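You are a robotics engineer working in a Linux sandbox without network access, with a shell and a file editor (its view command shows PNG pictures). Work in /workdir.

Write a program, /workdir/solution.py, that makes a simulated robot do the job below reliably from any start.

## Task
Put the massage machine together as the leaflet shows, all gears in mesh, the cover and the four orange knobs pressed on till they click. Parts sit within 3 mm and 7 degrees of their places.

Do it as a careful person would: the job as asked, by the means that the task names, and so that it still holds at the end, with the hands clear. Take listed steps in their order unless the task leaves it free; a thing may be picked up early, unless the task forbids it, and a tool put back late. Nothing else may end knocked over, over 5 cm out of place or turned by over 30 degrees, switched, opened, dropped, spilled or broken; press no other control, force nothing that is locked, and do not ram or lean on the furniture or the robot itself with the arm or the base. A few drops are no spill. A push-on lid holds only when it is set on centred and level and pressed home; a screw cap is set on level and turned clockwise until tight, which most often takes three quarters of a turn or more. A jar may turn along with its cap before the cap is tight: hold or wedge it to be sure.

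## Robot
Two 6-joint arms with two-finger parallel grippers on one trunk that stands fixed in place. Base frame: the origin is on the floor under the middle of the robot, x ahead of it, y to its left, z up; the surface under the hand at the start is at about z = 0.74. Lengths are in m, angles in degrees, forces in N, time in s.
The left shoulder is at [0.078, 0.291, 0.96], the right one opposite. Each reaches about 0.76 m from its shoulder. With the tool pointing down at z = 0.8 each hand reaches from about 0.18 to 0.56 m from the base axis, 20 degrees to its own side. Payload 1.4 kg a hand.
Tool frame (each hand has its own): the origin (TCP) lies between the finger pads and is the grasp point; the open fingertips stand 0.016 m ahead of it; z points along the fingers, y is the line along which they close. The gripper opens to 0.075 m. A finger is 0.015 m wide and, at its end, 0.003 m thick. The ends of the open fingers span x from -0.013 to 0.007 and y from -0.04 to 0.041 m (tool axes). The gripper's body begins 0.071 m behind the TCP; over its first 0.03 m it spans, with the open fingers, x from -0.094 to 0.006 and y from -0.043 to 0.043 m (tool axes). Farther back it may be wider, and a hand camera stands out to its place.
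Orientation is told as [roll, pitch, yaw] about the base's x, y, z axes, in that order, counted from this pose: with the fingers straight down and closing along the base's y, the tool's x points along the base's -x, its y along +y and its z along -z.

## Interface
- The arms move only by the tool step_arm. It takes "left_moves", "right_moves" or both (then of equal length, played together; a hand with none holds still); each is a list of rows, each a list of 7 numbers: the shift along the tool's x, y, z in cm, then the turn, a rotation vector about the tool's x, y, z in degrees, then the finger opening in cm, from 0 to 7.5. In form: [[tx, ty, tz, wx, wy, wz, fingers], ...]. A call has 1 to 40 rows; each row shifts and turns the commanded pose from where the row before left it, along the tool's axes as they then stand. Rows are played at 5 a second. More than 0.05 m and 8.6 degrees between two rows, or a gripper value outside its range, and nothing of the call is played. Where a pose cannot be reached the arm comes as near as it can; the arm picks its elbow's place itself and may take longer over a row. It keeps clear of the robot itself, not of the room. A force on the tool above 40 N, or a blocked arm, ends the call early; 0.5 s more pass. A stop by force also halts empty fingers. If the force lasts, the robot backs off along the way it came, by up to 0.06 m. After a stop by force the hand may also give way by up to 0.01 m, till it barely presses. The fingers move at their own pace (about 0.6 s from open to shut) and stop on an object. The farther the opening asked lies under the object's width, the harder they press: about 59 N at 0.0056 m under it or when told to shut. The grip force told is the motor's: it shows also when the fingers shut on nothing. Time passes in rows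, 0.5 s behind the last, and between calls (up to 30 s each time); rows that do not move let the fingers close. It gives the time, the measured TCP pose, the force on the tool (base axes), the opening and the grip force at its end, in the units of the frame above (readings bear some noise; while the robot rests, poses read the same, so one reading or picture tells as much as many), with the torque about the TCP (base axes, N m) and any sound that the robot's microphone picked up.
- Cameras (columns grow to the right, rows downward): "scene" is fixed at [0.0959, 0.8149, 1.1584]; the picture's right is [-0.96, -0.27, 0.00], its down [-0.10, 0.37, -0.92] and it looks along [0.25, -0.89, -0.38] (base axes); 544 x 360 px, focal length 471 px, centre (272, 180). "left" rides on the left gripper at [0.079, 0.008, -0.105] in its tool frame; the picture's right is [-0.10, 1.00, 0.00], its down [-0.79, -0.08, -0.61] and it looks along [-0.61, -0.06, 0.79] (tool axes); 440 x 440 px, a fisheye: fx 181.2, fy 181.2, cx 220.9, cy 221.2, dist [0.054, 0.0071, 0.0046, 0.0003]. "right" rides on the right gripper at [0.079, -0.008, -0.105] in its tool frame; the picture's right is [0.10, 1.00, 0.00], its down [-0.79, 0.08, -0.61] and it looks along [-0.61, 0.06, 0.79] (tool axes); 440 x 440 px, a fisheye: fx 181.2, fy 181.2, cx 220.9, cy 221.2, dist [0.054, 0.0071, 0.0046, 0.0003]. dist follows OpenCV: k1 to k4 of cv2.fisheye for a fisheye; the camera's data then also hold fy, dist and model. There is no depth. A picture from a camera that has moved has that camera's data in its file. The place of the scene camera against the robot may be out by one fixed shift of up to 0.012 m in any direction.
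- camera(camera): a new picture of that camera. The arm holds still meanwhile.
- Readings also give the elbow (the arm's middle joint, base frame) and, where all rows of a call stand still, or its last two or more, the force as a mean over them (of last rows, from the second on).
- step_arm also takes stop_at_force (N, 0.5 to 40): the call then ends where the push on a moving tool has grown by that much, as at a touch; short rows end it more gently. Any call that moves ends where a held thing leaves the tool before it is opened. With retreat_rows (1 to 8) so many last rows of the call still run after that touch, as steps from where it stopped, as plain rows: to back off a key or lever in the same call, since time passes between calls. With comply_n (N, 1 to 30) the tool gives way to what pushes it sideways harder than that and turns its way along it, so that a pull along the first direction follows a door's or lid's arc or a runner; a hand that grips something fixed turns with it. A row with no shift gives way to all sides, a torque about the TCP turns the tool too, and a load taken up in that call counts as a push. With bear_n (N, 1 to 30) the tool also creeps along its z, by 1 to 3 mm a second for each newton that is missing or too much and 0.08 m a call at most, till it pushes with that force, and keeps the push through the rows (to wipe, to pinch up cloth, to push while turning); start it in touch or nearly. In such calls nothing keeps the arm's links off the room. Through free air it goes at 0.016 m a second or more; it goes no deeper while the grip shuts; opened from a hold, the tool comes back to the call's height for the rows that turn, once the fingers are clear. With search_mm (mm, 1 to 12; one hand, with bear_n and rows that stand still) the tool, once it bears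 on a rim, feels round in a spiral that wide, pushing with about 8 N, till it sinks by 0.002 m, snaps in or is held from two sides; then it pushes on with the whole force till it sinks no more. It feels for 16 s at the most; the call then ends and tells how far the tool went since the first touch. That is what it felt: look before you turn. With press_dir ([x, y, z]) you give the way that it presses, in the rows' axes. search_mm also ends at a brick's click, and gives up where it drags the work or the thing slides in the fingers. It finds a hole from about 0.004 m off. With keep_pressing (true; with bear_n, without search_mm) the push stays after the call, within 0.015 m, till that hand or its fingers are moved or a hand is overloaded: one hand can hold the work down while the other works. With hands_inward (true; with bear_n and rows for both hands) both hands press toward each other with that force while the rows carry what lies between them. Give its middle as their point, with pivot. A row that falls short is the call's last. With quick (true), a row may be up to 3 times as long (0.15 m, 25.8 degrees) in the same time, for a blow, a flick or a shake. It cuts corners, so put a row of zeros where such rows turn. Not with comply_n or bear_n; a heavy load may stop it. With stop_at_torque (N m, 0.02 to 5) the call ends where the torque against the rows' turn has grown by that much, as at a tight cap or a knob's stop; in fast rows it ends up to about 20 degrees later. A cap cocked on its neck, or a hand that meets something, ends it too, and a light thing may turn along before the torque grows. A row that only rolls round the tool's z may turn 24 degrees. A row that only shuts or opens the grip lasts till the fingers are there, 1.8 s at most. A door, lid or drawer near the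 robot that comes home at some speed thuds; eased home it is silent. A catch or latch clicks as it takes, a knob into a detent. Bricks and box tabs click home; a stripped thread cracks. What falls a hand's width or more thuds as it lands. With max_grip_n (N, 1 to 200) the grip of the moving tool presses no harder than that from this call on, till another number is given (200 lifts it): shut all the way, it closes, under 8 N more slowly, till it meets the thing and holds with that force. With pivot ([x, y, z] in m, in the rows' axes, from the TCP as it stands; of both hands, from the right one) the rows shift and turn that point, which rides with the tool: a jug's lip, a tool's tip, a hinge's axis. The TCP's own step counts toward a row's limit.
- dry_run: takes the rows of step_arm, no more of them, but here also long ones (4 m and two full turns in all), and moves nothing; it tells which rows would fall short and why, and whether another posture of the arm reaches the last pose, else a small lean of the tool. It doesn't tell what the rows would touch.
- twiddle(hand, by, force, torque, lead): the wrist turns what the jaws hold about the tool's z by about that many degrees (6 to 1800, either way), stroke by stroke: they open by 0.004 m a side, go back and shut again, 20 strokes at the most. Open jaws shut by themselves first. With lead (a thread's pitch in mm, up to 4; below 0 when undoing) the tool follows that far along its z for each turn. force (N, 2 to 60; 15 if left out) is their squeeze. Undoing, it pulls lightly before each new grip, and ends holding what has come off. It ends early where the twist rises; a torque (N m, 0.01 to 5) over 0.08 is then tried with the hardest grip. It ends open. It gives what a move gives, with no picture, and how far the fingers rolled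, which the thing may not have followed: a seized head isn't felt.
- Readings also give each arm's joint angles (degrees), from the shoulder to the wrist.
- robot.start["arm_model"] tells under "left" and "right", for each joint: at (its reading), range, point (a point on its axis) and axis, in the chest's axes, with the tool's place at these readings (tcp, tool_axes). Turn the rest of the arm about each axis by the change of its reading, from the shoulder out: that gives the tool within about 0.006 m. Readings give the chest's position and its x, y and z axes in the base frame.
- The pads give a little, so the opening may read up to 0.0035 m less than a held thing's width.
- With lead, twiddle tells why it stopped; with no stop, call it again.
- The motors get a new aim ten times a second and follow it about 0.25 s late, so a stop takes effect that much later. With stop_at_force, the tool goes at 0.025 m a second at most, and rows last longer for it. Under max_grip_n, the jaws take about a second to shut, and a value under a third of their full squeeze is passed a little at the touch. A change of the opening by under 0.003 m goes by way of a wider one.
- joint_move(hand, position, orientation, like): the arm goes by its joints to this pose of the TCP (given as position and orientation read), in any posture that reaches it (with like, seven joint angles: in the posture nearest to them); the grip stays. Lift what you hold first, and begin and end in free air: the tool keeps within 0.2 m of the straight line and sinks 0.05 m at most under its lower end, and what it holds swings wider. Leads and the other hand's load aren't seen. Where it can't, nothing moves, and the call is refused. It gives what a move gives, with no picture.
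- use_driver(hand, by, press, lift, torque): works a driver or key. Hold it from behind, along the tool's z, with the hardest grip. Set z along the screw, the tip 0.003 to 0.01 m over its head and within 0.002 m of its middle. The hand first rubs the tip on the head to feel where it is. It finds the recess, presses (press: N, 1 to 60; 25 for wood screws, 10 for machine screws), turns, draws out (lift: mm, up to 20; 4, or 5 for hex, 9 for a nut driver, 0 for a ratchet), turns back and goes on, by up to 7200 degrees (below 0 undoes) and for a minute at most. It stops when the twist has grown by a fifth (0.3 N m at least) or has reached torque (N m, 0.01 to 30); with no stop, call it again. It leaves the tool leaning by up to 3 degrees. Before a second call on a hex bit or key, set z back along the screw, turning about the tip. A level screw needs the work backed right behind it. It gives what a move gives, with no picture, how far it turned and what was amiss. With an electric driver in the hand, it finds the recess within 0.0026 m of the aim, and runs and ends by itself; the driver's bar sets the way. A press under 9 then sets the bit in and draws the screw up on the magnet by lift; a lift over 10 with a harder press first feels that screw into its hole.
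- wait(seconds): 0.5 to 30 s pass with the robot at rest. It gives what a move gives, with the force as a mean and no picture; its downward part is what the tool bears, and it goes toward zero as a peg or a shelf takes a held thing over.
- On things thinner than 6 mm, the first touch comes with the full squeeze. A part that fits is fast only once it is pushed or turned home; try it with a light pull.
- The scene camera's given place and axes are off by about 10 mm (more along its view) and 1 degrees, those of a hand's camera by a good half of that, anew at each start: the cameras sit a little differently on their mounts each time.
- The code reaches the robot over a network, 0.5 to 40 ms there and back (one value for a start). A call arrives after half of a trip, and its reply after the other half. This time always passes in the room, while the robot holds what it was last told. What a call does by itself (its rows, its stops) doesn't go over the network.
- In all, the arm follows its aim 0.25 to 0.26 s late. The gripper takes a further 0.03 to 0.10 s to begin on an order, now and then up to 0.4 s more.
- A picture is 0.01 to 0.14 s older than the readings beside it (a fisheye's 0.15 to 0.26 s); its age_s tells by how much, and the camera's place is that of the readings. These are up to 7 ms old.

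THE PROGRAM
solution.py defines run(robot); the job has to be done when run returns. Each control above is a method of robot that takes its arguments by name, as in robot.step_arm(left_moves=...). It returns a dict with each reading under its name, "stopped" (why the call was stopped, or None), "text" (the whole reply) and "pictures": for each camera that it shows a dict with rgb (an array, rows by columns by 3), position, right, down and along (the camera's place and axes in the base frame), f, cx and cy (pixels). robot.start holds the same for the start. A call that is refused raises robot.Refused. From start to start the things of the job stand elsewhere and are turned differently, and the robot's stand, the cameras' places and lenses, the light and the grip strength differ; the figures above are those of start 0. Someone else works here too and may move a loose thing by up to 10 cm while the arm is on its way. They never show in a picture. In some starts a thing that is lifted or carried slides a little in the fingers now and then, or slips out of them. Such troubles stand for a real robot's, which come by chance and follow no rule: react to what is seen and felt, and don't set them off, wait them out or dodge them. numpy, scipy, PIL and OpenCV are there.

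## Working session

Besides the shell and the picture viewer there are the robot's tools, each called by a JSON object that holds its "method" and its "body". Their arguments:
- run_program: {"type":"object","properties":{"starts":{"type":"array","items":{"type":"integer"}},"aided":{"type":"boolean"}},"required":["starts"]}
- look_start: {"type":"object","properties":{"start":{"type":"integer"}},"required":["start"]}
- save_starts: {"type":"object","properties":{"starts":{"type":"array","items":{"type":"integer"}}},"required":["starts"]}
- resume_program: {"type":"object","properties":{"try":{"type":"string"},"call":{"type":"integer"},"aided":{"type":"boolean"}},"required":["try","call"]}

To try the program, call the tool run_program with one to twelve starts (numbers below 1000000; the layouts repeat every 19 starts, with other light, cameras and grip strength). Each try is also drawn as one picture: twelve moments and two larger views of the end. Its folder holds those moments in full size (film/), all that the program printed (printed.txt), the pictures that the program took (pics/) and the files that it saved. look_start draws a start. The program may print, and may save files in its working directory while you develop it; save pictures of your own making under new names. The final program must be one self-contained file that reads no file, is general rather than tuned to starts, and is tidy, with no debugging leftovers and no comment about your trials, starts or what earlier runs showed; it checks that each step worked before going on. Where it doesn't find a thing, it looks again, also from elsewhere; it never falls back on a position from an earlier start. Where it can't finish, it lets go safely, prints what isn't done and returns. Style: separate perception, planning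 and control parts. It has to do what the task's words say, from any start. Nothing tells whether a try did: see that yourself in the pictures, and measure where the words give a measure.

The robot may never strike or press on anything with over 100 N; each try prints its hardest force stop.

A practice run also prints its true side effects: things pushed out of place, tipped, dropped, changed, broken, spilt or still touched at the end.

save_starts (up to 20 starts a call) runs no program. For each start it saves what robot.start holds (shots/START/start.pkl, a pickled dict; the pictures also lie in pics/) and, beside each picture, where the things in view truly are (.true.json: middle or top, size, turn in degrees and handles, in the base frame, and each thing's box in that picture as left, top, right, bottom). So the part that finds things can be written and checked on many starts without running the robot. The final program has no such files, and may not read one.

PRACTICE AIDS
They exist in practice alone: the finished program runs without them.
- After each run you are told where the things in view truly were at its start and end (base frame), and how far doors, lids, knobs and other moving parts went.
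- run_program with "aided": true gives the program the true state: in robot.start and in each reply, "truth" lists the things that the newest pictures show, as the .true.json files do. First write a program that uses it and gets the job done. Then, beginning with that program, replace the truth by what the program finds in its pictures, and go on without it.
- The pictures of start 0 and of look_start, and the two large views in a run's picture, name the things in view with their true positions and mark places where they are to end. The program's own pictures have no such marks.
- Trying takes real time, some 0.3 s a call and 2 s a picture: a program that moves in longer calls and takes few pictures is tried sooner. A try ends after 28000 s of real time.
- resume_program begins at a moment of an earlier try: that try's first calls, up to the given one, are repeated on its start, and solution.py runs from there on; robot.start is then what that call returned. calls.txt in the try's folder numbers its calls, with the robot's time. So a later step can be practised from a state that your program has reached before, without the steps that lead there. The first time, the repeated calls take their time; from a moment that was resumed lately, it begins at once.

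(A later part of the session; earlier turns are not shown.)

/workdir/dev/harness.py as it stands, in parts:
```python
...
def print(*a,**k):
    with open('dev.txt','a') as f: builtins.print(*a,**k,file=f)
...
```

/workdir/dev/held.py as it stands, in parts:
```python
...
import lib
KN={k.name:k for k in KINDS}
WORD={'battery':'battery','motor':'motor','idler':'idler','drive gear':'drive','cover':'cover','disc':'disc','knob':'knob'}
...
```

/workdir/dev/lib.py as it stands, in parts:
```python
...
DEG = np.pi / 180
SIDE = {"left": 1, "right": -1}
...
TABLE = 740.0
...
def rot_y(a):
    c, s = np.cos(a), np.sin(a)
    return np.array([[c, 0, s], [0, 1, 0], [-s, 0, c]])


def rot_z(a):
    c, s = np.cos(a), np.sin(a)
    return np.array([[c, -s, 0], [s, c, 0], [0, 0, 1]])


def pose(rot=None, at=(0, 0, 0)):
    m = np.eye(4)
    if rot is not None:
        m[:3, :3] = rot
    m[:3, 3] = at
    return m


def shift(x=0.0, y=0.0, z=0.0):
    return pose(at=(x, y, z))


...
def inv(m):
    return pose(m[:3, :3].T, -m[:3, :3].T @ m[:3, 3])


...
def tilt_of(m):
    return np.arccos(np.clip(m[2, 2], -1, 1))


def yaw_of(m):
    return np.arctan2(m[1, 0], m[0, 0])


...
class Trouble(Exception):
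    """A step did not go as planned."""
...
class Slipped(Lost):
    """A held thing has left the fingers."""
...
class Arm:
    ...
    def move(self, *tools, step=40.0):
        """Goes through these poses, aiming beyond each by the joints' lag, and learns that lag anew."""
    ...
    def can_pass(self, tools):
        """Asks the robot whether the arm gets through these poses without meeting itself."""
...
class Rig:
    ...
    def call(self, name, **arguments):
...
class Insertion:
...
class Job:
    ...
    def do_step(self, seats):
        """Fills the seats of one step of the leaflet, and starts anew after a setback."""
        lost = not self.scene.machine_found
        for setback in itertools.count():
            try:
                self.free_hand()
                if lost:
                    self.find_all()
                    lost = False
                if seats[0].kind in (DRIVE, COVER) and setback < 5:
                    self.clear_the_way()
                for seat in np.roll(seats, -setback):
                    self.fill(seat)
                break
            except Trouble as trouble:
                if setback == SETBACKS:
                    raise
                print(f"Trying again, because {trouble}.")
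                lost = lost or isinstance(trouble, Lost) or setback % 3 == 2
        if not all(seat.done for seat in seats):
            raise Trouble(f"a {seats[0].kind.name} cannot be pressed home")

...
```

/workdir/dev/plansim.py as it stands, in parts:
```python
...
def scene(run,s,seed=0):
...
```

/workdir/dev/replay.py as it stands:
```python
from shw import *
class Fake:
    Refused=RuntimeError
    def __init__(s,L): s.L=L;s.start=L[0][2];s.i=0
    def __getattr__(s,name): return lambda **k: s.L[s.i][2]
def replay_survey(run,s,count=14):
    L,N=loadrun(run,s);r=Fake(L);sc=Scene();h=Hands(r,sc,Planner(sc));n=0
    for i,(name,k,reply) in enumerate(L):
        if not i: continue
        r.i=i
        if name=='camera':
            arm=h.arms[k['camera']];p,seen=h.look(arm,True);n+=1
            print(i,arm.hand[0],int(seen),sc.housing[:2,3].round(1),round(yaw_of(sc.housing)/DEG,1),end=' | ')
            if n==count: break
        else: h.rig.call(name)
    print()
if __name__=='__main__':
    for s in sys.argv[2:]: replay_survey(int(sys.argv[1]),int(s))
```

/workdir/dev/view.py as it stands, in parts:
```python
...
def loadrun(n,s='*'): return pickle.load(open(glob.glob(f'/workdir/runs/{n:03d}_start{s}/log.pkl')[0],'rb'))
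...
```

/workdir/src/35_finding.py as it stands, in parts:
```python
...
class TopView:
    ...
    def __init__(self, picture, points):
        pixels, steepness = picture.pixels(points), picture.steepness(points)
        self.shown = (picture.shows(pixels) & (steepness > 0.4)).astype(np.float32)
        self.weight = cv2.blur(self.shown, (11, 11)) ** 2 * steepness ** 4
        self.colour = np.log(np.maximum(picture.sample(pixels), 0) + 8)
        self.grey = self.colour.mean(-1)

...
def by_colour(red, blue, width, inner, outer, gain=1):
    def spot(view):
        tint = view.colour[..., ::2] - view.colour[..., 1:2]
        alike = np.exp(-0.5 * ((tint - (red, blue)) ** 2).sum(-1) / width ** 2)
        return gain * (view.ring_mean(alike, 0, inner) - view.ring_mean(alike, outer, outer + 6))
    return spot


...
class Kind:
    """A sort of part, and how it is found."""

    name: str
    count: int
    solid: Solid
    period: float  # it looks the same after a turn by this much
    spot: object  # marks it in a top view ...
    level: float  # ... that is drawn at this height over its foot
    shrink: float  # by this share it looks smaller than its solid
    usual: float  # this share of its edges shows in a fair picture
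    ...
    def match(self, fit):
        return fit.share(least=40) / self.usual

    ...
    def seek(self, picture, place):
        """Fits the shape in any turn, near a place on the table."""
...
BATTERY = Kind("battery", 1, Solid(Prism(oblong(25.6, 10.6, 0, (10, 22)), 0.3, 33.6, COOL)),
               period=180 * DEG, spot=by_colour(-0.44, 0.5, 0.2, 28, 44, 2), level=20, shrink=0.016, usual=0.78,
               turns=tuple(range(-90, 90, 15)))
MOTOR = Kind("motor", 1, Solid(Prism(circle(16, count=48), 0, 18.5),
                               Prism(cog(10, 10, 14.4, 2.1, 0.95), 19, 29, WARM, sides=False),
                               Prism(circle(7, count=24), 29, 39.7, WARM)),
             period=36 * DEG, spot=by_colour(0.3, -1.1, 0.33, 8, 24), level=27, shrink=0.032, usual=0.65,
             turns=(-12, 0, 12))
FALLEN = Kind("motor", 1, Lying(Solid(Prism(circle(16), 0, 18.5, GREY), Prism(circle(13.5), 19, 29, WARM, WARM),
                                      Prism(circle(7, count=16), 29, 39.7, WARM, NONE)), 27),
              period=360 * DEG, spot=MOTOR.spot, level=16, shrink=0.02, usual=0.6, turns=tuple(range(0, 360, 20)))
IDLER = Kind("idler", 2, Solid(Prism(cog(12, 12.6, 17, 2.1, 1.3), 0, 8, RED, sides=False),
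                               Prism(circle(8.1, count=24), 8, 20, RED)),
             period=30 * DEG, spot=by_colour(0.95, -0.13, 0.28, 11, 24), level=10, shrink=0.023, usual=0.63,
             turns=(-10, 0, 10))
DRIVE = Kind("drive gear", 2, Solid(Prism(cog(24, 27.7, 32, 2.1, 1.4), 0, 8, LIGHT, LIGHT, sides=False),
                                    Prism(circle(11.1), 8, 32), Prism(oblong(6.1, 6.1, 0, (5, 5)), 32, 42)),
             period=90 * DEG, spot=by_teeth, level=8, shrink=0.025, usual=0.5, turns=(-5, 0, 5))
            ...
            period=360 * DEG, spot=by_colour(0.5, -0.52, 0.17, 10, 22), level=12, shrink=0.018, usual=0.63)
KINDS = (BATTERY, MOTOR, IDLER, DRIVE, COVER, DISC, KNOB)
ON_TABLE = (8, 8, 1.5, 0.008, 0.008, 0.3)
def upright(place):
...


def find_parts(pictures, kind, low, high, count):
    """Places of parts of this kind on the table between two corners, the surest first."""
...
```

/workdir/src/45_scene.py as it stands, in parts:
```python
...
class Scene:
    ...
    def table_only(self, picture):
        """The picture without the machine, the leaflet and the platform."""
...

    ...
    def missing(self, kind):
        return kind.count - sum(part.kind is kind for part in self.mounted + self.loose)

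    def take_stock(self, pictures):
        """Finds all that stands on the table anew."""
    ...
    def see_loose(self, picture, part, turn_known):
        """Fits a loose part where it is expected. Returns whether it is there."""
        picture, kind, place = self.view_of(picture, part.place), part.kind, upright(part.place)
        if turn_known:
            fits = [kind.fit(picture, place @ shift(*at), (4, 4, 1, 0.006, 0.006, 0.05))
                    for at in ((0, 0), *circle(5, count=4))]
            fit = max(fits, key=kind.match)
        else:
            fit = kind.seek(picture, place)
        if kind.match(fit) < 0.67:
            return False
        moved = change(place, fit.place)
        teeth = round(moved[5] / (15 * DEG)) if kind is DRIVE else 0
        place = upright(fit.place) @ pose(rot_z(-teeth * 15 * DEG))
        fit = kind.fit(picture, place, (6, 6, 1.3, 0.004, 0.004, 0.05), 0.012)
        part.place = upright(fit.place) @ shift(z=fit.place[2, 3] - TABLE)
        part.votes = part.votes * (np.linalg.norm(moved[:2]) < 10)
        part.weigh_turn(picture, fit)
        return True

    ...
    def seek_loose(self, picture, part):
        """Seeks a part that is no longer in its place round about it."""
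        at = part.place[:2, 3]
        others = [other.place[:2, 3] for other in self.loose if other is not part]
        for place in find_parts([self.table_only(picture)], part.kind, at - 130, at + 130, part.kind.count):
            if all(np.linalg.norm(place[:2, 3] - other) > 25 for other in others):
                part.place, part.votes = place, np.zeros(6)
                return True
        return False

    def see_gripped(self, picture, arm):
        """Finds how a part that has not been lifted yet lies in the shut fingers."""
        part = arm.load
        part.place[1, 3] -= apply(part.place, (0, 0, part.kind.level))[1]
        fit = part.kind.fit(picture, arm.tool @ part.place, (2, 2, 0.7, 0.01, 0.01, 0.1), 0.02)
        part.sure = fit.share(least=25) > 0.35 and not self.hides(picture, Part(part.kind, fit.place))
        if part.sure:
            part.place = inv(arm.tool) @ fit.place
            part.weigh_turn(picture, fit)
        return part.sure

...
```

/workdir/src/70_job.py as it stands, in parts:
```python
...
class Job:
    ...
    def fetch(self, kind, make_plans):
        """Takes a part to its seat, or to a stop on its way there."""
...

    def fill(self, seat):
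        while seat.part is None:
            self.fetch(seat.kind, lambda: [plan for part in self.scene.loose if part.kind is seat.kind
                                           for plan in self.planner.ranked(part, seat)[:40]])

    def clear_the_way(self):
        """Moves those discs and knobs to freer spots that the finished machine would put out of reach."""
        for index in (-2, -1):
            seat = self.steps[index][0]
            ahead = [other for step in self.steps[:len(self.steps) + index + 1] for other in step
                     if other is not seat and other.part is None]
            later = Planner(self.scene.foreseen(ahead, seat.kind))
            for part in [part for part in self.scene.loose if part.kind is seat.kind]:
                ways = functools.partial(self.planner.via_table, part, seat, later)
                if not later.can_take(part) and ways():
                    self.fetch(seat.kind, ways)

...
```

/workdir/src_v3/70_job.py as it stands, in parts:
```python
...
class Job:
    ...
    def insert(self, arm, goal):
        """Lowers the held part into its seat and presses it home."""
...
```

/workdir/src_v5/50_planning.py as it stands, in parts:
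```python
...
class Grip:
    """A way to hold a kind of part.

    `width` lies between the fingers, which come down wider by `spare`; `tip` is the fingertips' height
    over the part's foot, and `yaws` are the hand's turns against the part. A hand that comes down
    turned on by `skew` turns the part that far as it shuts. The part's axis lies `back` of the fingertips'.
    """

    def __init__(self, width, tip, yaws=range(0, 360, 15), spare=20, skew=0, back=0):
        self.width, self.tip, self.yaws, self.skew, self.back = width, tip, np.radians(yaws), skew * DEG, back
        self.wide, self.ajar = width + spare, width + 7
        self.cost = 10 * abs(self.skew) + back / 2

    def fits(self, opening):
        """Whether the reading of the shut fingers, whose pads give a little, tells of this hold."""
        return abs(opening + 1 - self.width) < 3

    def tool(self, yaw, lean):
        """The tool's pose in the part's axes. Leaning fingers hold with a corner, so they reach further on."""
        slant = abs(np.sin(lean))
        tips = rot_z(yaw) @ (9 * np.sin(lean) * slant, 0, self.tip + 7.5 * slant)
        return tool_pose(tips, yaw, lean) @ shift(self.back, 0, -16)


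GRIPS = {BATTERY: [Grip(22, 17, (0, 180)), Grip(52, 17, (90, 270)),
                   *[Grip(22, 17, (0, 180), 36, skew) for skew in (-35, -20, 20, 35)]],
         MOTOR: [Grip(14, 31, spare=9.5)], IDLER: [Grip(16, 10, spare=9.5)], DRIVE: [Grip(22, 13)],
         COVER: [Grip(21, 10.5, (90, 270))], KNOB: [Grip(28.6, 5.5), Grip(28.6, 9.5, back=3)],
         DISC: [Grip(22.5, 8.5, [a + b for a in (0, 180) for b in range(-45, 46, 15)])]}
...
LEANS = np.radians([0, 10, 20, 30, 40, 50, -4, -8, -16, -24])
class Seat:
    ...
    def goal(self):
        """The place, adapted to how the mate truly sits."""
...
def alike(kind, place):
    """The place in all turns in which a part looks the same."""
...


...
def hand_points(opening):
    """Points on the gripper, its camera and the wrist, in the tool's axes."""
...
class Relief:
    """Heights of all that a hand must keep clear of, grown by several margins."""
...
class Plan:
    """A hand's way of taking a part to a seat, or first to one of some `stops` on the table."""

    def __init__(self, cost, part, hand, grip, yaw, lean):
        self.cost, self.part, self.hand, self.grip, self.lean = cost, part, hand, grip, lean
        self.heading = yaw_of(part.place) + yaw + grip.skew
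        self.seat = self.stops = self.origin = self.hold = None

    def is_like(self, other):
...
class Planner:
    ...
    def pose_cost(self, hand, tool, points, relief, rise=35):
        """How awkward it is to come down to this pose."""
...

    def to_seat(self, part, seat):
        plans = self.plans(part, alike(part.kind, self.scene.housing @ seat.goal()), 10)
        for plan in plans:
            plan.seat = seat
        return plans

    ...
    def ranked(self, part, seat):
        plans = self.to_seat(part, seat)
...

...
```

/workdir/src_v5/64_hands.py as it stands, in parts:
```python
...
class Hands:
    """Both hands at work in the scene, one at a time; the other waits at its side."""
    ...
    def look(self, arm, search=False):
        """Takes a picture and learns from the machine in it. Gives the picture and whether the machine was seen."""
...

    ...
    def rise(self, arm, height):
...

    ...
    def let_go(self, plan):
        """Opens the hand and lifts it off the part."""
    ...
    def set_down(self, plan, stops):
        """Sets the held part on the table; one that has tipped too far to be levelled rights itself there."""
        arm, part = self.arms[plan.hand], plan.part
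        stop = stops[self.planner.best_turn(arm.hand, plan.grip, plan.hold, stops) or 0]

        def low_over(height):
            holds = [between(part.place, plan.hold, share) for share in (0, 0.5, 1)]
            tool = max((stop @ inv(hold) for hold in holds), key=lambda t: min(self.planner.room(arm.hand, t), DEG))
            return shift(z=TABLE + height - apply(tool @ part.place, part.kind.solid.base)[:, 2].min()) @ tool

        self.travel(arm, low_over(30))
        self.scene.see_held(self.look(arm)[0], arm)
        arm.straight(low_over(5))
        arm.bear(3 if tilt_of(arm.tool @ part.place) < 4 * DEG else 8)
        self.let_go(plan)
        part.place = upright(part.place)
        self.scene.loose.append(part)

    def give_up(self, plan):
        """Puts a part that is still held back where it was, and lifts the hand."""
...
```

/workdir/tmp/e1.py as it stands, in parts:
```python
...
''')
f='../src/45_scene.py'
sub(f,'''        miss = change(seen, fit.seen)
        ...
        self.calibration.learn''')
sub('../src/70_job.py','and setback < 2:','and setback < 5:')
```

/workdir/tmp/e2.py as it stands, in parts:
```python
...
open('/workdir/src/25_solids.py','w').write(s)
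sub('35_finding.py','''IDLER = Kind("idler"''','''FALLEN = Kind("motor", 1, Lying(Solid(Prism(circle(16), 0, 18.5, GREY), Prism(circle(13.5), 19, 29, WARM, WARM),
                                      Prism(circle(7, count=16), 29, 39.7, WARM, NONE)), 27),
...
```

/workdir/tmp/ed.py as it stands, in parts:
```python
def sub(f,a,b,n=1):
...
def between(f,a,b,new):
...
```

```bash
cd /workdir/tmp && export OMP_NUM_THREADS=1 && cat > e4.py <<'E'
from ed import *
sub('35_finding.py','''              period=360 * DEG, spot=MOTOR.spot, level=16, shrink=0.02, usual=0.6, turns=tuple(range(0, 360, 20)))
''','''              period=360 * DEG, spot=by_colour(0.3, -1.1, 0.33, 8, 24, 2), level=16, shrink=0.02, usual=0.62,
              turns=tuple(range(0, 360, 20)))
''')
sub('35_finding.py','KINDS = (BATTERY, MOTOR, IDLER','KINDS = (BATTERY, MOTOR, FALLEN, IDLER')
sub('35_finding.py','''    """A sort of part, and how it is found."""
''','''    """A sort of part, and how it is found. A part that has fallen over is another kind of the same name."""
''')
sub('45_scene.py','sum(part.kind is kind for part in self.mounted + self.loose)','sum(part.kind.name == kind.name for part in self.mounted + self.loose)')
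sub('45_scene.py','''        if kind.match(fit) < 0.67:
            return False
''','''        if kind.match(fit) < 0.67 or (kind is FALLEN and MOTOR.match(MOTOR.seek(picture, place)) > 0.85):
            return False
''')
between('45_scene.py','''        for place in find_parts([self.table_only(picture)], part.kind''','''    def see_gripped''','''        for kind in (kind for kind in KINDS if kind.name == part.kind.name):
            for place in find_parts([self.table_only(picture)], kind, at - 130, at + 130, kind.count):
                if all(np.linalg.norm(place[:2, 3] - other) > 25 for other in others):
                    part.kind, part.place, part.votes = kind, place, np.zeros(6)
                    return True
        return False

''')
sub('50_planning.py','''turned on by `skew` turns the part that far as it shuts. The part's axis lies `back` of the fingertips'.
''','''turned on by `skew` turns the part that far as it shuts. The hand holds the part so far `along` its
    x, at a point that lies `back` of the fingertips' axis.
''')
sub('50_planning.py','''spare=20, skew=0, back=0):
        self.width, self.tip, self.yaws, self.skew, self.back = width, tip, np.radians(yaws), skew * DEG, back
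        self.wide, self.ajar = width + spare, width + 7
''','''spare=20, skew=0, back=0, along=0):
        self.width, self.tip, self.yaws, self.skew, self.back = width, tip, np.radians(yaws), skew * DEG, back
        self.wide, self.ajar, self.along = width + spare, width + 7, along
''')
sub('50_planning.py','''self.tip + 7.5 * slant)
''','''self.tip + 7.5 * slant) + (self.along, 0, 0)
''')
sub('50_planning.py','''         MOTOR: [Grip(14, 31, spare=9.5)], IDLER: [Grip(16, 10, spare=9.5)], DRIVE: [Grip(22, 13)],
''','''         MOTOR: [Grip(14, 31, spare=9.5)], FALLEN: [Grip(32, 4, (0, 180), along=-13)],
         IDLER: [Grip(16, 10, spare=9.5)], DRIVE: [Grip(22, 13)],
''')
sub('50_planning.py','''    def to_seat(self, part, seat):
        plans = self.plans(part, alike(part.kind, self.scene.housing @ seat.goal()), 10)
        for plan in plans:
''','''    def righting(self, part):
        """Ways of raising a fallen part so far, where it lies, that it drops onto its foot."""
        relief, grip, solid = Relief(self.scene, part), GRIPS[part.kind][0], part.kind.solid
        raised = pose(rot_y(30 * DEG), (0, 0, solid.foot[2, 3] / 2)) @ inv(solid.foot)
        stops = [part.place @ shift(grip.along) @ pose(rot_z(yaw * DEG)) @ raised for yaw in range(0, 360, 30)]
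        points, plans = hand_points(grip.wide), []
        for hand, yaw, lean in itertools.product(SIDE, grip.yaws, LEANS):
            cost = self.pose_cost(hand, part.place @ grip.tool(yaw, lean), points, relief)
            if cost < np.inf:
                cost += min(self.pose_cost(hand, stop @ grip.tool(yaw, lean), points, relief) for stop in stops)
                plans.append(Plan(cost, part, hand, grip, yaw, lean, stops))
        return sorted((plan for plan in plans if plan.cost < np.inf), key=lambda plan: plan.cost)

    def to_seat(self, part, seat):
        goals = alike(part.kind, self.scene.housing @ seat.goal())
        plans = self.righting(part) if part.kind is FALLEN else self.plans(part, goals, 10)
        for plan in plans:
''')
sub('50_planning.py','''    def __init__(self, cost, part, hand, grip, yaw, lean):
        self.cost, self.part, self.hand, self.grip, self.lean = cost, part, hand, grip, lean
        self.heading = yaw_of(part.place) + yaw + grip.skew
        self.seat = self.stops = self.origin = self.hold = None
''','''    def __init__(self, cost, part, hand, grip, yaw, lean, stops=None):
        self.cost, self.part, self.hand, self.grip, self.lean, self.stops = cost, part, hand, grip, lean, stops
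        self.heading = yaw_of(part.place) + yaw + grip.skew
        self.seat = self.origin = self.hold = None
''')
sub('64_hands.py','''        self.let_go(plan)
        part.place = upright(part.place)
''','''        self.let_go(plan)
        if part.kind is FALLEN and tilt_of(part.place) > 45 * DEG:
            part.kind, part.place = MOTOR, part.place @ FALLEN.solid.foot
        part.place = upright(part.place)
''')
between('70_job.py','    def fill(self','    def clear_the_way','''    def fill(self, seat):
        """Brings a part to the seat, by way of some stops on the table if it needs them."""
        for _ in range(5):
            if seat.part is None:
                self.fetch(seat.kind, lambda: [plan for part in self.scene.loose if part.kind.name == seat.kind.name
                                               for plan in self.planner.ranked(part, seat)[:40]])
        if seat.part is None:
            raise Trouble(f"the {seat.kind.name} gets no nearer to its seat")

''')
E
python e4.py; cd ..; sed -i 's/KN={k.name:k for k in KINDS}/KN={k.name:k for k in KINDS[::-1]};KN["fallen"]=FALLEN/' dev/held.py
cat > dev/x20.py <<'E'
# topples the motor on purpose, then lets the job recover
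_carry=Insertion.carry
def carry(self):
    h=self.hands
    if self.kind is MOTOR and not hasattr(h,'dropped'):
        h.dropped=True;arm=self.arm
        rng=np.random.default_rng(int(abs(arm.tool[0,3])*1e3))
        at=(arm.tool@self.part.place)[:3,3]*(1,1,0)+(0,0,TABLE+75)
        for _ in range(200):
            a=rng.uniform(0,6.28);R=cv2.Rodrigues(np.array([np.cos(a),np.sin(a),0])*55*DEG)[0]@(arm.tool@self.part.place)[:3,:3]
            t=pose(R,at)@inv(self.part.place)
            if h.planner.pose_cost(arm.hand,t,hand_points(30),Relief(self.scene))<1 and arm.can_pass([t]): break
        h.rise(arm,50);arm.move(t)
        print('DROP')
        with contextlib.suppress(Trouble): arm.grip(40)
        raise Slipped('test drop')
    _carry(self)
Insertion.carry=carry
_steps=leaflet_steps
def leaflet_steps(): return _steps()[1:2]
_pick=Hands.pick
def pick(self,plan):
    print('KIND fallen' if plan.part.kind is FALLEN else 'KIND upright',[ (t['centre'],t['yaw'],t['tilt']) for t in self.rig.reply.get('truth') or [] if 'motor' in t['name']], 'raise' if plan.stops and tilt_of(plan.stops[0])>.1 else '')
    _pick(self,plan)
Hands.pick=pick
E
./build.sh dev/x20.py; cat > tmp/f4.py <<'E'
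import sys;sys.path.insert(0,'/workdir/dev')
from stock import *
from replay import Fake
import time
L,N=loadrun(25,46);r=Fake(L);sc=Scene();pl=Planner(sc);h=Hands(r,sc,pl);P=[]
for i,(name,k,reply) in enumerate(L[:97]):
    if not i: continue
    r.i=i
    if name=='camera':
        arm=h.arms[k['camera']];p,seen=h.look(arm,True)
        if 66<=i<=93:P.append(p)
    else: h.rig.call(name)
sc.take_stock(P);m=[q for q in sc.loose if q.kind.name=='motor'][0];print(m.kind is FALLEN,m.place[:3,3],yaw_of(m.place)/DEG)
print(sc.see_loose(p,m,False),sc.seek_loose(p,m),m.kind is FALLEN,m.place[:3,3],yaw_of(m.place)/DEG)
print(sc.see_loose(p,m,False),m.place[:3,3],yaw_of(m.place)/DEG)
t=time.time();plans=pl.ranked(m,leaflet_steps()[1][0]);print(time.time()-t)
for q in plans[:5]: print(q.cost,q.hand,q.lean/DEG,q.heading/DEG,q.stops[0][:3,3],tilt_of(q.stops[0])/DEG)
m.place=plans[0].stops[0];plans=pl.ranked(m,leaflet_steps()[1][0])
for q in plans[:5]: print(q.cost,q.hand,q.lean/DEG,q.heading/DEG,q.stops[0][:3,3],tilt_of(q.stops[0])/DEG)
E
python tmp/f4.py
```

```text
False [506.73  14.13 740.  ] 4.279597907187561
False True True [518.54  19.95 740.  ] 27.30360043593882
True [518.93  19.57 740.08] 26.463467424160292
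3.5590286254882812
2.7112335167120563 left 29.999999999999996 26.463467424160292 [320. 212. 740.] 0.0
2.7112335167120563 left 29.999999999999996 26.463467424160292 [320. 212. 740.] 0.0
2.7112335167120563 right 29.999999999999996 26.463467424160292 [320. 212. 740.] 0.0
2.7112335167120563 left 29.999999999999996 26.463467424160292 [368. 212. 740.] 0.0
2.7112335167120563 left 29.999999999999996 26.463467424160292 [368. 212. 740.] 0.0
0 left -8.0 -72.57780024157042 [324.3  198.3  763.38] 59.99999999999999
0 left -16.0 -72.57780024157042 [324.3  198.3  763.38] 59.99999999999999
0 left -24.0 -72.57780024157042 [324.3  198.3  763.38] 59.99999999999999
```

{"method": "run_program", "body": {"starts": [1,2,3,4,5,6,7,8,9,10], "aided": true}}

```text
start 1: the program ran to its end; ended at 199 s after 96 calls; force stops 0; side effects: none; picture: runs/026_start1/film.png
truly, at the start (base frame, m): machine housing middle [0.455, 0.02, 0.765], turned -90.0 degrees; gear motor middle [0.435, 0.348, 0.76], turned -136.0 degrees; battery pack middle [0.603, -0.156, 0.757], turned -115.0 degrees; idler gear middle [0.575, 0.36, 0.75], turned -84.0 degrees; drive gear middle [0.588, 0.143, 0.761], turned -94.0 degrees; kneading disc middle [0.519, 0.254, 0.751], turned -87.0 degrees; idler gear middle [0.654, -0.265, 0.75], turned -45.0 degrees; drive gear middle [0.587, -0.024, 0.761], turned -91.0 degrees; kneading disc middle [0.405, 0.221, 0.751], turned -99.0 degrees; massage knob middle [0.324, 0.098, 0.753], turned -166.0 degrees; massage knob middle [0.581, 0.073, 0.753], turned 4.0 degrees; massage knob middle [0.309, 0.043, 0.753], turned 154.0 degrees; massage knob middle [0.331, -0.05, 0.753], turned 100.0 degrees; machine cover middle [0.432, -0.221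, 0.752], turned 166.0 degrees
truly, at the end (base frame, m): machine housing middle [0.455, 0.02, 0.765], turned -90.0 degrees; gear motor middle [0.482, 0.036, 0.767], turned -71.0 degrees; battery pack middle [0.603, -0.156, 0.757], turned -115.0 degrees; idler gear middle [0.575, 0.36, 0.75], turned -84.0 degrees; drive gear middle [0.588, 0.143, 0.761], turned -94.0 degrees; kneading disc middle [0.519, 0.254, 0.751], turned -87.0 degrees; idler gear middle [0.654, -0.265, 0.75], turned -45.0 degrees; drive gear middle [0.587, -0.024, 0.761], turned -91.0 degrees; kneading disc middle [0.405, 0.221, 0.751], turned -99.0 degrees; massage knob middle [0.324, 0.098, 0.753], turned -166.0 degrees; massage knob middle [0.581, 0.073, 0.753], turned 4.0 degrees; massage knob middle [0.309, 0.043, 0.753], turned 154.0 degrees; massage knob middle [0.331, -0.05, 0.753], turned 100.0 degrees; machine cover middle [0.432, -0.221, 0.752], turned 166.0 degrees

start 2: the program ran to its end; ended at 806 s after 316 calls; force stops 0; side effects: km motor on the floor; picture: runs/026_start2/film.png
truly, at the start (base frame, m): machine housing middle [0.464, -0.048, 0.765], turned -90.0 degrees; gear motor middle [0.588, 0.016, 0.76], turned -130.0 degrees; battery pack middle [0.586, -0.286, 0.757], turned -75.0 degrees; idler gear middle [0.473, 0.248, 0.75], turned 174.0 degrees; drive gear middle [0.604, 0.203, 0.761], turned -63.0 degrees; kneading disc middle [0.488, 0.125, 0.751], turned -90.0 degrees; idler gear middle [0.656, -0.302, 0.75], turned -56.0 degrees; drive gear middle [0.638, -0.111, 0.761], turned 67.0 degrees; kneading disc middle [0.364, 0.248, 0.751], turned 99.0 degrees; massage knob middle [0.328, 0.031, 0.753], turned -59.0 degrees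; massage knob middle [0.331, -0.086, 0.753], turned -91.0 degrees; massage knob middle [0.428, -0.243, 0.753], turned -54.0 degrees; massage knob middle [0.413, 0.113, 0.753], turned -169.0 degrees; machine cover middle [0.423, -0.374, 0.752], turned 5.0 degrees
truly, at the end (base frame, m): machine housing middle [0.464, -0.048, 0.765], turned -90.0 degrees; gear motor middle [0.285, -0.046, 0.016], turned 19.0 degrees; battery pack middle [0.586, -0.286, 0.757], turned -75.0 degrees; idler gear middle [0.473, 0.248, 0.75], turned 174.0 degrees; drive gear middle [0.604, 0.203, 0.761], turned -63.0 degrees; kneading disc middle [0.488, 0.125, 0.751], turned -90.0 degrees; idler gear middle [0.656, -0.302, 0.75], turned -56.0 degrees; drive gear middle [0.638, -0.111, 0.761], turned 67.0 degrees; kneading disc middle [0.364, 0.248, 0.751], turned 99.0 degrees; massage knob middle [0.328, 0.031, 0.753], turned -59.0 degrees; massage knob middle [0.331, -0.086, 0.753], turned -91.0 degrees; massage knob middle [0.428, -0.243, 0.753], turned -54.0 degrees; massage knob middle [0.413, 0.113, 0.753], turned -169.0 degrees; machine cover middle [0.423, -0.374, 0.752], turned 5.0 degrees

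start 3: the program ran to its end; ended at 608 s after 265 calls; force stops 0; side effects: none; picture: runs/026_start3/film.png
truly, at the start (base frame, m): machine housing middle [0.312, 0.049, 0.765], turned -88.0 degrees; gear motor middle [0.435, 0.051, 0.76], turned -83.0 degrees; battery pack middle [0.544, -0.244, 0.757], turned -5.0 degrees; idler gear middle [0.474, 0.216, 0.75], turned -73.0 degrees; drive gear middle [0.463, 0.127, 0.761], turned -75.0 degrees; kneading disc middle [0.352, 0.252, 0.751], turned -90.0 degrees; idler gear middle [0.445, -0.233, 0.75], turned -77.0 degrees; drive gear middle [0.458, -0.144, 0.761], turned -114.0 degrees; kneading disc middle [0.225, 0.304, 0.751], turned -17.0 degrees; massage knob middle [0.537, 0.279, 0.753], turned -67.0 degrees; massage knob middle [0.179, 0.14, 0.753], turned 106.0 degrees; massage knob middle [0.206, 0.213, 0.753], turned 65.0 degrees; massage knob middle [0.188, -0.021, 0.753], turned 20.0 degrees; machine cover middle [0.267, -0.185, 0.752], turned 4.0 degrees; machine leaflet middle [0.642, 0.023, 0.873], turned -84.0 degrees
truly, at the end (base frame, m): machine housing middle [0.311, 0.049, 0.765], turned -87.0 degrees; gear motor middle [0.438, 0.084, 0.756], turned 86.0 degrees; battery pack middle [0.544, -0.244, 0.757], turned -5.0 degrees; idler gear middle [0.474, 0.216, 0.75], turned -73.0 degrees; drive gear middle [0.463, 0.128, 0.761], turned -75.0 degrees; kneading disc middle [0.352, 0.252, 0.751], turned -90.0 degrees; idler gear middle [0.445, -0.233, 0.75], turned -77.0 degrees; drive gear middle [0.458, -0.144, 0.761], turned -114.0 degrees; kneading disc middle [0.225, 0.304, 0.751], turned -17.0 degrees; massage knob middle [0.537, 0.279, 0.753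], turned -67.0 degrees; massage knob middle [0.179, 0.14, 0.753], turned 106.0 degrees; massage knob middle [0.206, 0.213, 0.753], turned 65.0 degrees; massage knob middle [0.188, -0.021, 0.753], turned 20.0 degrees; machine cover middle [0.267, -0.185, 0.752], turned 4.0 degrees; green plug middle [0.409, -0.624, 0.748], turned 1.0 degrees; black plug middle [0.493, -0.626, 0.748], turned 1.0 degrees

start 4: the program ran to its end; ended at 682 s after 302 calls; force stops 0; side effects: none; picture: runs/026_start4/film.png
truly, at the start (base frame, m): machine housing middle [0.409, 0.04, 0.765], turned -89.0 degrees; gear motor middle [0.568, -0.154, 0.76], turned 102.0 degrees; battery pack middle [0.632, -0.214, 0.757], turned -175.0 degrees; idler gear middle [0.41, 0.362, 0.75], turned 154.0 degrees; drive gear middle [0.535, 0.332, 0.761], turned -59.0 degrees; kneading disc middle [0.445, 0.218, 0.751], turned -90.0 degrees; idler gear middle [0.549, -0.1, 0.75], turned -175.0 degrees; drive gear middle [0.55, 0.007, 0.761], turned 110.0 degrees; kneading disc middle [0.33, 0.215, 0.751], turned -87.0 degrees; massage knob middle [0.55, 0.146, 0.753], turned -13.0 degrees; massage knob middle [0.274, 0.11, 0.753], turned 75.0 degrees; massage knob middle [0.282, 0.036, 0.753], turned 95.0 degrees; massage knob middle [0.284, -0.049, 0.753], turned 77.0 degrees; machine cover middle [0.384, -0.227, 0.752], turned 83.0 degrees; machine leaflet middle [0.72, 0.049, 0.873], turned -93.0 degrees
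truly, at the end (base frame, m): machine housing middle [0.409, 0.04, 0.765], turned -89.0 degrees; gear motor middle [0.525, -0.166, 0.756], turned 108.0 degrees; battery pack middle [0.632, -0.214, 0.757], turned -175.0 degrees; idler gear middle [0.41, 0.362, 0.75], turned 154.0 degrees; drive gear middle [0.535, 0.332, 0.761], turned -59.0 degrees; kneading disc middle [0.445, 0.218, 0.751], turned -90.0 degrees; idler gear middle [0.549, -0.1, 0.75], turned -175.0 degrees; drive gear middle [0.55, 0.007, 0.761], turned 110.0 degrees; kneading disc middle [0.33, 0.215, 0.751], turned -87.0 degrees; massage knob middle [0.55, 0.146, 0.753], turned -13.0 degrees; massage knob middle [0.274, 0.11, 0.753], turned 75.0 degrees; massage knob middle [0.282, 0.036, 0.753], turned 95.0 degrees; massage knob middle [0.284, -0.049, 0.753], turned 77.0 degrees; machine cover middle [0.384, -0.227, 0.752], turned 83.0 degrees; green plug middle [0.509, -0.624, 0.748], turned 1.0 degrees; black plug middle [0.593, -0.626, 0.748], turned 1.0 degrees

start 5: the program ran to its end; ended at 622 s after 270 calls; force stops 0; side effects: none; picture: runs/026_start5/film.png
truly, at the start (base frame, m): machine housing middle [0.345, 0.038, 0.765], turned -89.0 degrees; gear motor middle [0.556, 0.249, 0.76], turned 15.0 degrees; battery pack middle [0.552, -0.145, 0.757], turned -63.0 degrees; idler gear middle [0.492, 0.287, 0.75], turned -76.0 degrees; drive gear middle [0.49, 0.115, 0.761], turned -37.0 degrees; kneading disc middle [0.395, 0.309, 0.751], turned 100.0 degrees; idler gear middle [0.511, -0.235, 0.75], turned -158.0 degrees; drive gear middle [0.457, -0.121, 0.761], turned 1.0 degrees; kneading disc middle [0.264, 0.22, 0.751], turned -90.0 degrees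; massage knob middle [0.22, 0.142, 0.753], turned 160.0 degrees; massage knob middle [0.262, 0.302, 0.753], turned -34.0 degrees; massage knob middle [0.231, 0.079, 0.753], turned -49.0 degrees; massage knob middle [0.382, 0.213, 0.753], turned -113.0 degrees; machine cover middle [0.35, -0.289, 0.752], turned -2.0 degrees
truly, at the end (base frame, m): machine housing middle [0.345, 0.038, 0.765], turned -89.0 degrees; gear motor middle [0.529, 0.13, 0.756], turned 47.0 degrees; battery pack middle [0.552, -0.145, 0.757], turned -63.0 degrees; idler gear middle [0.492, 0.287, 0.75], turned -76.0 degrees; drive gear middle [0.489, 0.115, 0.761], turned -37.0 degrees; kneading disc middle [0.395, 0.309, 0.751], turned 100.0 degrees; drive gear middle [0.457, -0.121, 0.761], turned 1.0 degrees; kneading disc middle [0.264, 0.22, 0.751], turned -90.0 degrees; massage knob middle [0.22, 0.142, 0.753], turned 160.0 degrees; massage knob middle [0.262, 0.302, 0.753], turned -34.0 degrees; massage knob middle [0.231, 0.079, 0.753], turned -49.0 degrees; massage knob middle [0.382, 0.213, 0.753], turned -113.0 degrees; machine cover middle [0.35, -0.289, 0.752], turned -2.0 degrees; green plug middle [0.459, -0.624, 0.748], turned 1.0 degrees

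start 6: the program ran to its end; ended at 213 s after 104 calls; force stops 0; side effects: none; picture: runs/026_start6/film.png
truly, at the start (base frame, m): machine housing middle [0.461, -0.01, 0.765], turned -90.0 degrees; gear motor middle [0.584, 0.042, 0.76], turned -81.0 degrees; battery pack middle [0.647, -0.002, 0.757], turned -110.0 degrees; idler gear middle [0.548, 0.138, 0.75], turned 16.0 degrees; drive gear middle [0.631, 0.133, 0.761], turned -99.0 degrees; kneading disc middle [0.53, 0.233, 0.751], turned 8.0 degrees; idler gear middle [0.607, -0.247, 0.75], turned -40.0 degrees; drive gear middle [0.6, -0.08, 0.761], turned -90.0 degrees; kneading disc middle [0.378, 0.179, 0.751], turned -93.0 degrees; massage knob middle [0.393, 0.257, 0.753], turned -176.0 degrees; massage knob middle [0.345, 0.018, 0.753], turned -24.0 degrees; massage knob middle [0.637, -0.186, 0.753], turned -41.0 degrees; massage knob middle [0.324, -0.108, 0.753], turned -160.0 degrees; machine cover middle [0.434, -0.29, 0.752], turned -20.0 degrees
truly, at the end (base frame, m): machine housing middle [0.461, -0.01, 0.765], turned -90.0 degrees; gear motor middle [0.489, 0.005, 0.767], turned -108.0 degrees; battery pack middle [0.647, -0.002, 0.757], turned -110.0 degrees; idler gear middle [0.548, 0.138, 0.75], turned 16.0 degrees; drive gear middle [0.631, 0.133, 0.761], turned -99.0 degrees; kneading disc middle [0.53, 0.233, 0.751], turned 8.0 degrees; idler gear middle [0.607, -0.247, 0.75], turned -40.0 degrees; drive gear middle [0.6, -0.08, 0.761], turned -90.0 degrees; kneading disc middle [0.378, 0.179, 0.751], turned -93.0 degrees; massage knob middle [0.393, 0.257, 0.753], turned -176.0 degrees; massage knob middle [0.345, 0.018, 0.753], turned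 -24.0 degrees; massage knob middle [0.637, -0.186, 0.753], turned -41.0 degrees; massage knob middle [0.324, -0.108, 0.753], turned -160.0 degrees; machine cover middle [0.434, -0.29, 0.752], turned -20.0 degrees; green plug middle [0.559, -0.674, 0.748], turned 1.0 degrees

start 7: the program ran to its end; ended at 1204 s after 477 calls; force stops 0; side effects: km motor on the floor; picture: runs/026_start7/film.png
truly, at the start (base frame, m): machine housing middle [0.453, -0.203, 0.765], turned -88.0 degrees; gear motor middle [0.631, 0.106, 0.76], turned 128.0 degrees; battery pack middle [0.611, -0.067, 0.757], turned 3.0 degrees; idler gear middle [0.492, 0.171, 0.75], turned -112.0 degrees; drive gear middle [0.614, 0.015, 0.761], turned 0.0 degrees; kneading disc middle [0.488, 0.025, 0.751], turned -90.0 degrees; idler gear middle [0.595, -0.143, 0.75], turned 126.0 degrees; drive gear middle [0.719, -0.43, 0.761], turned -105.0 degrees; kneading disc middle [0.372, 0.089, 0.751], turned -68.0 degrees; massage knob middle [0.313, -0.175, 0.753], turned 87.0 degrees; massage knob middle [0.398, -0.015, 0.753], turned 37.0 degrees; massage knob middle [0.33, -0.002, 0.753], turned 56.0 degrees; massage knob middle [0.32, -0.119, 0.753], turned -129.0 degrees; machine cover middle [0.474, -0.443, 0.752], turned 171.0 degrees
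truly, at the end (base frame, m): machine housing middle [0.453, -0.203, 0.765], turned -88.0 degrees; battery pack middle [0.611, -0.067, 0.757], turned 3.0 degrees; idler gear middle [0.492, 0.171, 0.75], turned -112.0 degrees; drive gear middle [0.614, 0.015, 0.761], turned 0.0 degrees; kneading disc middle [0.488, 0.025, 0.751], turned -90.0 degrees; idler gear middle [0.595, -0.143, 0.75], turned 126.0 degrees; drive gear middle [0.719, -0.43, 0.761], turned -105.0 degrees; kneading disc middle [0.372, 0.089, 0.751], turned -68.0 degrees; massage knob middle [0.313, -0.175, 0.753], turned 87.0 degrees; massage knob middle [0.398, -0.015, 0.753], turned 37.0 degrees; massage knob middle [0.329, 0.002, 0.753], turned 45.0 degrees; massage knob middle [0.32, -0.119, 0.753], turned -129.0 degrees; machine cover middle [0.474, -0.443, 0.752], turned 171.0 degrees

start 8: the program ran to its end; ended at 232 s after 118 calls; force stops 0; side effects: none; picture: runs/026_start8/film.png
truly, at the start (base frame, m): machine housing middle [0.311, -0.06, 0.765], turned -90.0 degrees; gear motor middle [0.472, -0.017, 0.76], turned -95.0 degrees; battery pack middle [0.503, -0.251, 0.757], turned 111.0 degrees; idler gear middle [0.443, 0.209, 0.75], turned -81.0 degrees; drive gear middle [0.458, 0.115, 0.761], turned -32.0 degrees; kneading disc middle [0.338, 0.125, 0.751], turned -90.0 degrees; idler gear middle [0.506, -0.322, 0.75], turned 123.0 degrees; drive gear middle [0.466, -0.174, 0.761], turned -91.0 degrees; kneading disc middle [0.227, 0.135, 0.751], turned -102.0 degrees; massage knob middle [0.238, 0.24, 0.753], turned -2.0 degrees; massage knob middle [0.19, -0.021, 0.753], turned 100.0 degrees; massage knob middle [0.281, -0.206, 0.753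], turned -147.0 degrees; massage knob middle [0.21, -0.328, 0.753], turned 80.0 degrees; machine cover middle [0.348, -0.371, 0.752], turned 73.0 degrees; green plug middle [0.409, -0.724, 0.748], turned 1.0 degrees; machine leaflet middle [0.639, 0.045, 0.873], turned -95.0 degrees
truly, at the end (base frame, m): machine housing middle [0.309, -0.061, 0.765], turned -89.0 degrees; gear motor middle [0.337, -0.046, 0.767], turned 36.0 degrees; battery pack middle [0.503, -0.251, 0.757], turned 111.0 degrees; idler gear middle [0.443, 0.209, 0.75], turned -81.0 degrees; drive gear middle [0.458, 0.115, 0.761], turned -32.0 degrees; kneading disc middle [0.338, 0.125, 0.751], turned -90.0 degrees; idler gear middle [0.506, -0.322, 0.75], turned 123.0 degrees; drive gear middle [0.466, -0.174, 0.761], turned -91.0 degrees; kneading disc middle [0.227, 0.135, 0.751], turned -102.0 degrees; massage knob middle [0.238, 0.24, 0.753], turned -2.0 degrees; massage knob middle [0.19, -0.021, 0.753], turned 100.0 degrees; massage knob middle [0.281, -0.206, 0.753], turned -147.0 degrees; massage knob middle [0.21, -0.328, 0.753], turned 80.0 degrees; machine cover middle [0.348, -0.371, 0.752], turned 73.0 degrees; green plug middle [0.409, -0.724, 0.748], turned 1.0 degrees; black plug middle [0.493, -0.726, 0.748], turned 1.0 degrees

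start 9: the program ran to its end; ended at 716 s after 295 calls; force stops 0; side effects: km motor on the floor; picture: runs/026_start9/film.png
truly, at the start (base frame, m): machine housing middle [0.508, -0.111, 0.765], turned -88.0 degrees; gear motor middle [0.363, 0.058, 0.76], turned 20.0 degrees; battery pack middle [0.694, -0.258, 0.757], turned 179.0 degrees; idler gear middle [0.446, 0.069, 0.75], turned 137.0 degrees; drive gear middle [0.653, 0.149, 0.761], turned -177.0 degrees; kneading disc middle [0.657, 0.01, 0.751], turned -82.0 degrees; idler gear middle [0.708, -0.386, 0.75], turned 59.0 degrees; drive gear middle [0.662, -0.116, 0.761], turned -20.0 degrees; kneading disc middle [0.418, 0.21, 0.751], turned 115.0 degrees; massage knob middle [0.368, -0.076, 0.753], turned 85.0 degrees; massage knob middle [0.573, 0.176, 0.753], turned -153.0 degrees; massage knob middle [0.377, -0.14, 0.753], turned 106.0 degrees; massage knob middle [0.381, -0.205, 0.753], turned 81.0 degrees; machine cover middle [0.511, -0.377, 0.752], turned -14.0 degrees
truly, at the end (base frame, m): machine housing middle [0.508, -0.111, 0.765], turned -88.0 degrees; battery pack middle [0.694, -0.258, 0.757], turned 179.0 degrees; idler gear middle [0.446, 0.069, 0.75], turned 137.0 degrees; drive gear middle [0.653, 0.149, 0.761], turned -177.0 degrees; kneading disc middle [0.657, 0.01, 0.751], turned -82.0 degrees; idler gear middle [0.708, -0.386, 0.75], turned 59.0 degrees; drive gear middle [0.662, -0.116, 0.761], turned -20.0 degrees; kneading disc middle [0.418, 0.21, 0.751], turned 115.0 degrees; massage knob middle [0.368, -0.076, 0.753], turned 85.0 degrees; massage knob middle [0.573, 0.176, 0.753], turned -153.0 degrees; massage knob middle [0.377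, -0.14, 0.753], turned 106.0 degrees; massage knob middle [0.381, -0.205, 0.753], turned 81.0 degrees; machine cover middle [0.511, -0.377, 0.752], turned -14.0 degrees

start 10: the program ran to its end; ended at 567 s after 244 calls; force stops 0; side effects: none; picture: runs/026_start10/film.png
truly, at the start (base frame, m): machine housing middle [0.411, -0.01, 0.765], turned -90.0 degrees; gear motor middle [0.553, 0.002, 0.76], turned -104.0 degrees; battery pack middle [0.541, -0.241, 0.757], turned -22.0 degrees; idler gear middle [0.434, 0.274, 0.75], turned 170.0 degrees; drive gear middle [0.591, 0.273, 0.761], turned 75.0 degrees; kneading disc middle [0.431, 0.179, 0.751], turned -94.0 degrees; idler gear middle [0.49, -0.171, 0.75], turned 59.0 degrees; drive gear middle [0.596, -0.086, 0.761], turned -72.0 degrees; kneading disc middle [0.312, 0.213, 0.751], turned -172.0 degrees; massage knob middle [0.593, 0.197, 0.753], turned 128.0 degrees; massage knob middle [0.296, 0.06, 0.753], turned 34.0 degrees; massage knob middle [0.292, -0.043, 0.753], turned 85.0 degrees; massage knob middle [0.281, -0.118, 0.753], turned 74.0 degrees; machine cover middle [0.347, -0.296, 0.752], turned 174.0 degrees
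truly, at the end (base frame, m): machine housing middle [0.411, -0.01, 0.765], turned -90.0 degrees; gear motor middle [0.577, -0.069, 0.765], turned -143.0 degrees; battery pack middle [0.541, -0.241, 0.757], turned -22.0 degrees; idler gear middle [0.434, 0.274, 0.75], turned 170.0 degrees; drive gear middle [0.591, 0.273, 0.761], turned 75.0 degrees; kneading disc middle [0.431, 0.179, 0.751], turned -94.0 degrees; idler gear middle [0.49, -0.171, 0.75], turned 59.0 degrees; drive gear middle [0.599, -0.091, 0.761], turned -70.0 degrees; kneading disc middle [0.312, 0.213, 0.751], turned -172.0 degrees; massage knob middle [0.593, 0.197, 0.753], turned 128.0 degrees; massage knob middle [0.296, 0.06, 0.753], turned 34.0 degrees; massage knob middle [0.292, -0.043, 0.753], turned 85.0 degrees; massage knob middle [0.281, -0.118, 0.753], turned 74.0 degrees; machine cover middle [0.347, -0.296, 0.752], turned 174.0 degrees; green plug middle [0.509, -0.674, 0.748], turned 1.0 degrees
```

```bash
cd /workdir; for s in 1 3 4 5 6 8 10; do echo "== $s"; grep -E "KIND|DROP|Trying|Stopped|Error|loose False|^stock" runs/026_start$s/dev.txt | sed -E "s/^stock.*(\('mot'[^)]*\)).*/stock \1/; s/^stock \[.*missing/stock missing/; s/Trying again, because/>/" | cut -c1-110 | head -14; done
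```

```text
== 1
stock ('mot', 432, 348)
KIND upright [([0.435, 0.348, 0.76], -136.0, 0)] 
DROP
> test drop.
stock ('mot', 450, 346)
KIND upright [([0.452, 0.345, 0.76], -129.0, 0)] 
== 3
stock ('mot', 431, 60)
KIND upright [([0.435, 0.051, 0.76], -83.0, 0)] 
DROP
> test drop.
stock ('mot', 426, 93)
  #75 loose False [426.5  93.2] 1 true-est [ 1.9  7.9 -4.  13.1 91. ]
> no motor was found within reach.
stock ('mot', 422, 92)
  #106 loose False [422.4  92. ] -10 true-est [  1.   12.3  -4.  -11.1  91. ]
  #109 loose False [424.1  90.7] 1 true-est [-0.4 10.6 -4.  13.1 91. ]
> no motor was found within reach.
stock ('mot', 424, 90)
  #140 loose False [423.6  89.7] 12 true-est [-1.5 11.3 -4.   2.5 91. ]
  #143 loose False [425.9  91. ] -10 true-est [ -0.4   9.1  -4.  -11.3  91. ]
== 4
stock ('mot', 573, -153)
KIND upright [([0.568, -0.154, 0.76], 102.0, 0)] 
DROP
> test drop.
stock ('mot', 520, -167)
  #75 loose False [ 519.9 -166.7] -7 true-est [-1.6  9.7 -4.   7.2 91. ]
> no motor was found within reach.
stock ('mot', 522, -162)
  #106 loose False [ 522.5 -162.5] 2 true-est [ 2.6  7.2 -4.  -2.  91. ]
> no motor was found within reach.
stock ('mot', 524, -164)
  #137 loose False [ 523.9 -163.7] 13 true-est [  1.4   6.   -4.  -13.2  91. ]
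> no motor was found within reach.
stock ('mot', 523, -164)
== 5
stock ('mot', 554, 254)
KIND upright [([0.556, 0.249, 0.76], 15.0, 0)] 
DROP
> test drop.
stock ('mot', 516, 138)
  #78 loose False [516.1 138. ] -14 true-est [  4.   11.9  -4.  -11.5  91. ]
> no motor was found within reach.
stock ('mot', 518, 137)
  #109 loose False [518.4 137.2] -13 true-est [  2.9   9.8  -4.  -12.3  91. ]
> no motor was found within reach.
stock ('mot', 510, 137)
  #140 loose False [509.9 137. ] -4 true-est [ 2.4 18.1 -4.  15.  91. ]
  #143 loose False [521.5 135.4] 13 true-est [ 0.6  6.6 -4.  -2.5 91. ]
  #146 loose False [518.6 139.3] 19 true-est [ 4.6  9.4 -4.  -7.8 91. ]
== 6
stock ('mot', 579, 48)
KIND upright [([0.584, 0.042, 0.76], -81.0, 0)] 
DROP
> test drop.
stock ('mot', 569, 40)
KIND upright [([0.574, 0.036, 0.76], -85.0, 0)] 
> the motor was not gripped.
KIND upright [([0.573, 0.035, 0.76], -86.0, 0)] 
== 8
stock ('mot', 477, -25)
KIND upright [([0.472, -0.017, 0.76], -95.0, 0)] 
DROP
> test drop.
stock ('mot', 470, -86)
  #74 loose False [470.2 -86.4] -8 true-est [-8.6  5.5 -4.   4.8 91. ]
KIND fallen [([0.472, -0.07, 0.756], 178.0, 91)] raise
KIND upright [([0.468, -0.052, 0.76], -28.0, 0)] 
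== 10
stock ('mot', 544, 1)
KIND upright [([0.553, 0.002, 0.76], -104.0, 0)] 
DROP
> test drop.
stock ('mot', 571, -69)
KIND upright [([0.577, -0.069, 0.765], -143.0, 91)] 
  #76 loose False [570.9 -69.1] 6 true-est [ 0.8 -0.2  5.2 -4.8 91. ]
> the motor is not between the fingers.
  #81 loose False [570.9 -69.1] 6 true-est [ 0.9 -0.2  5.2 -4.8 91. ]
> no motor was found within reach.
stock ('mot', 566, -64)
KIND upright [([0.577, -0.069, 0.765], -143.0, 91)] 
  #114 loose False [567.9 -67.1] -9 true-est [ 3.3  2.9  5.2  9.6 91. ]
> the motor is not between the fingers.
```

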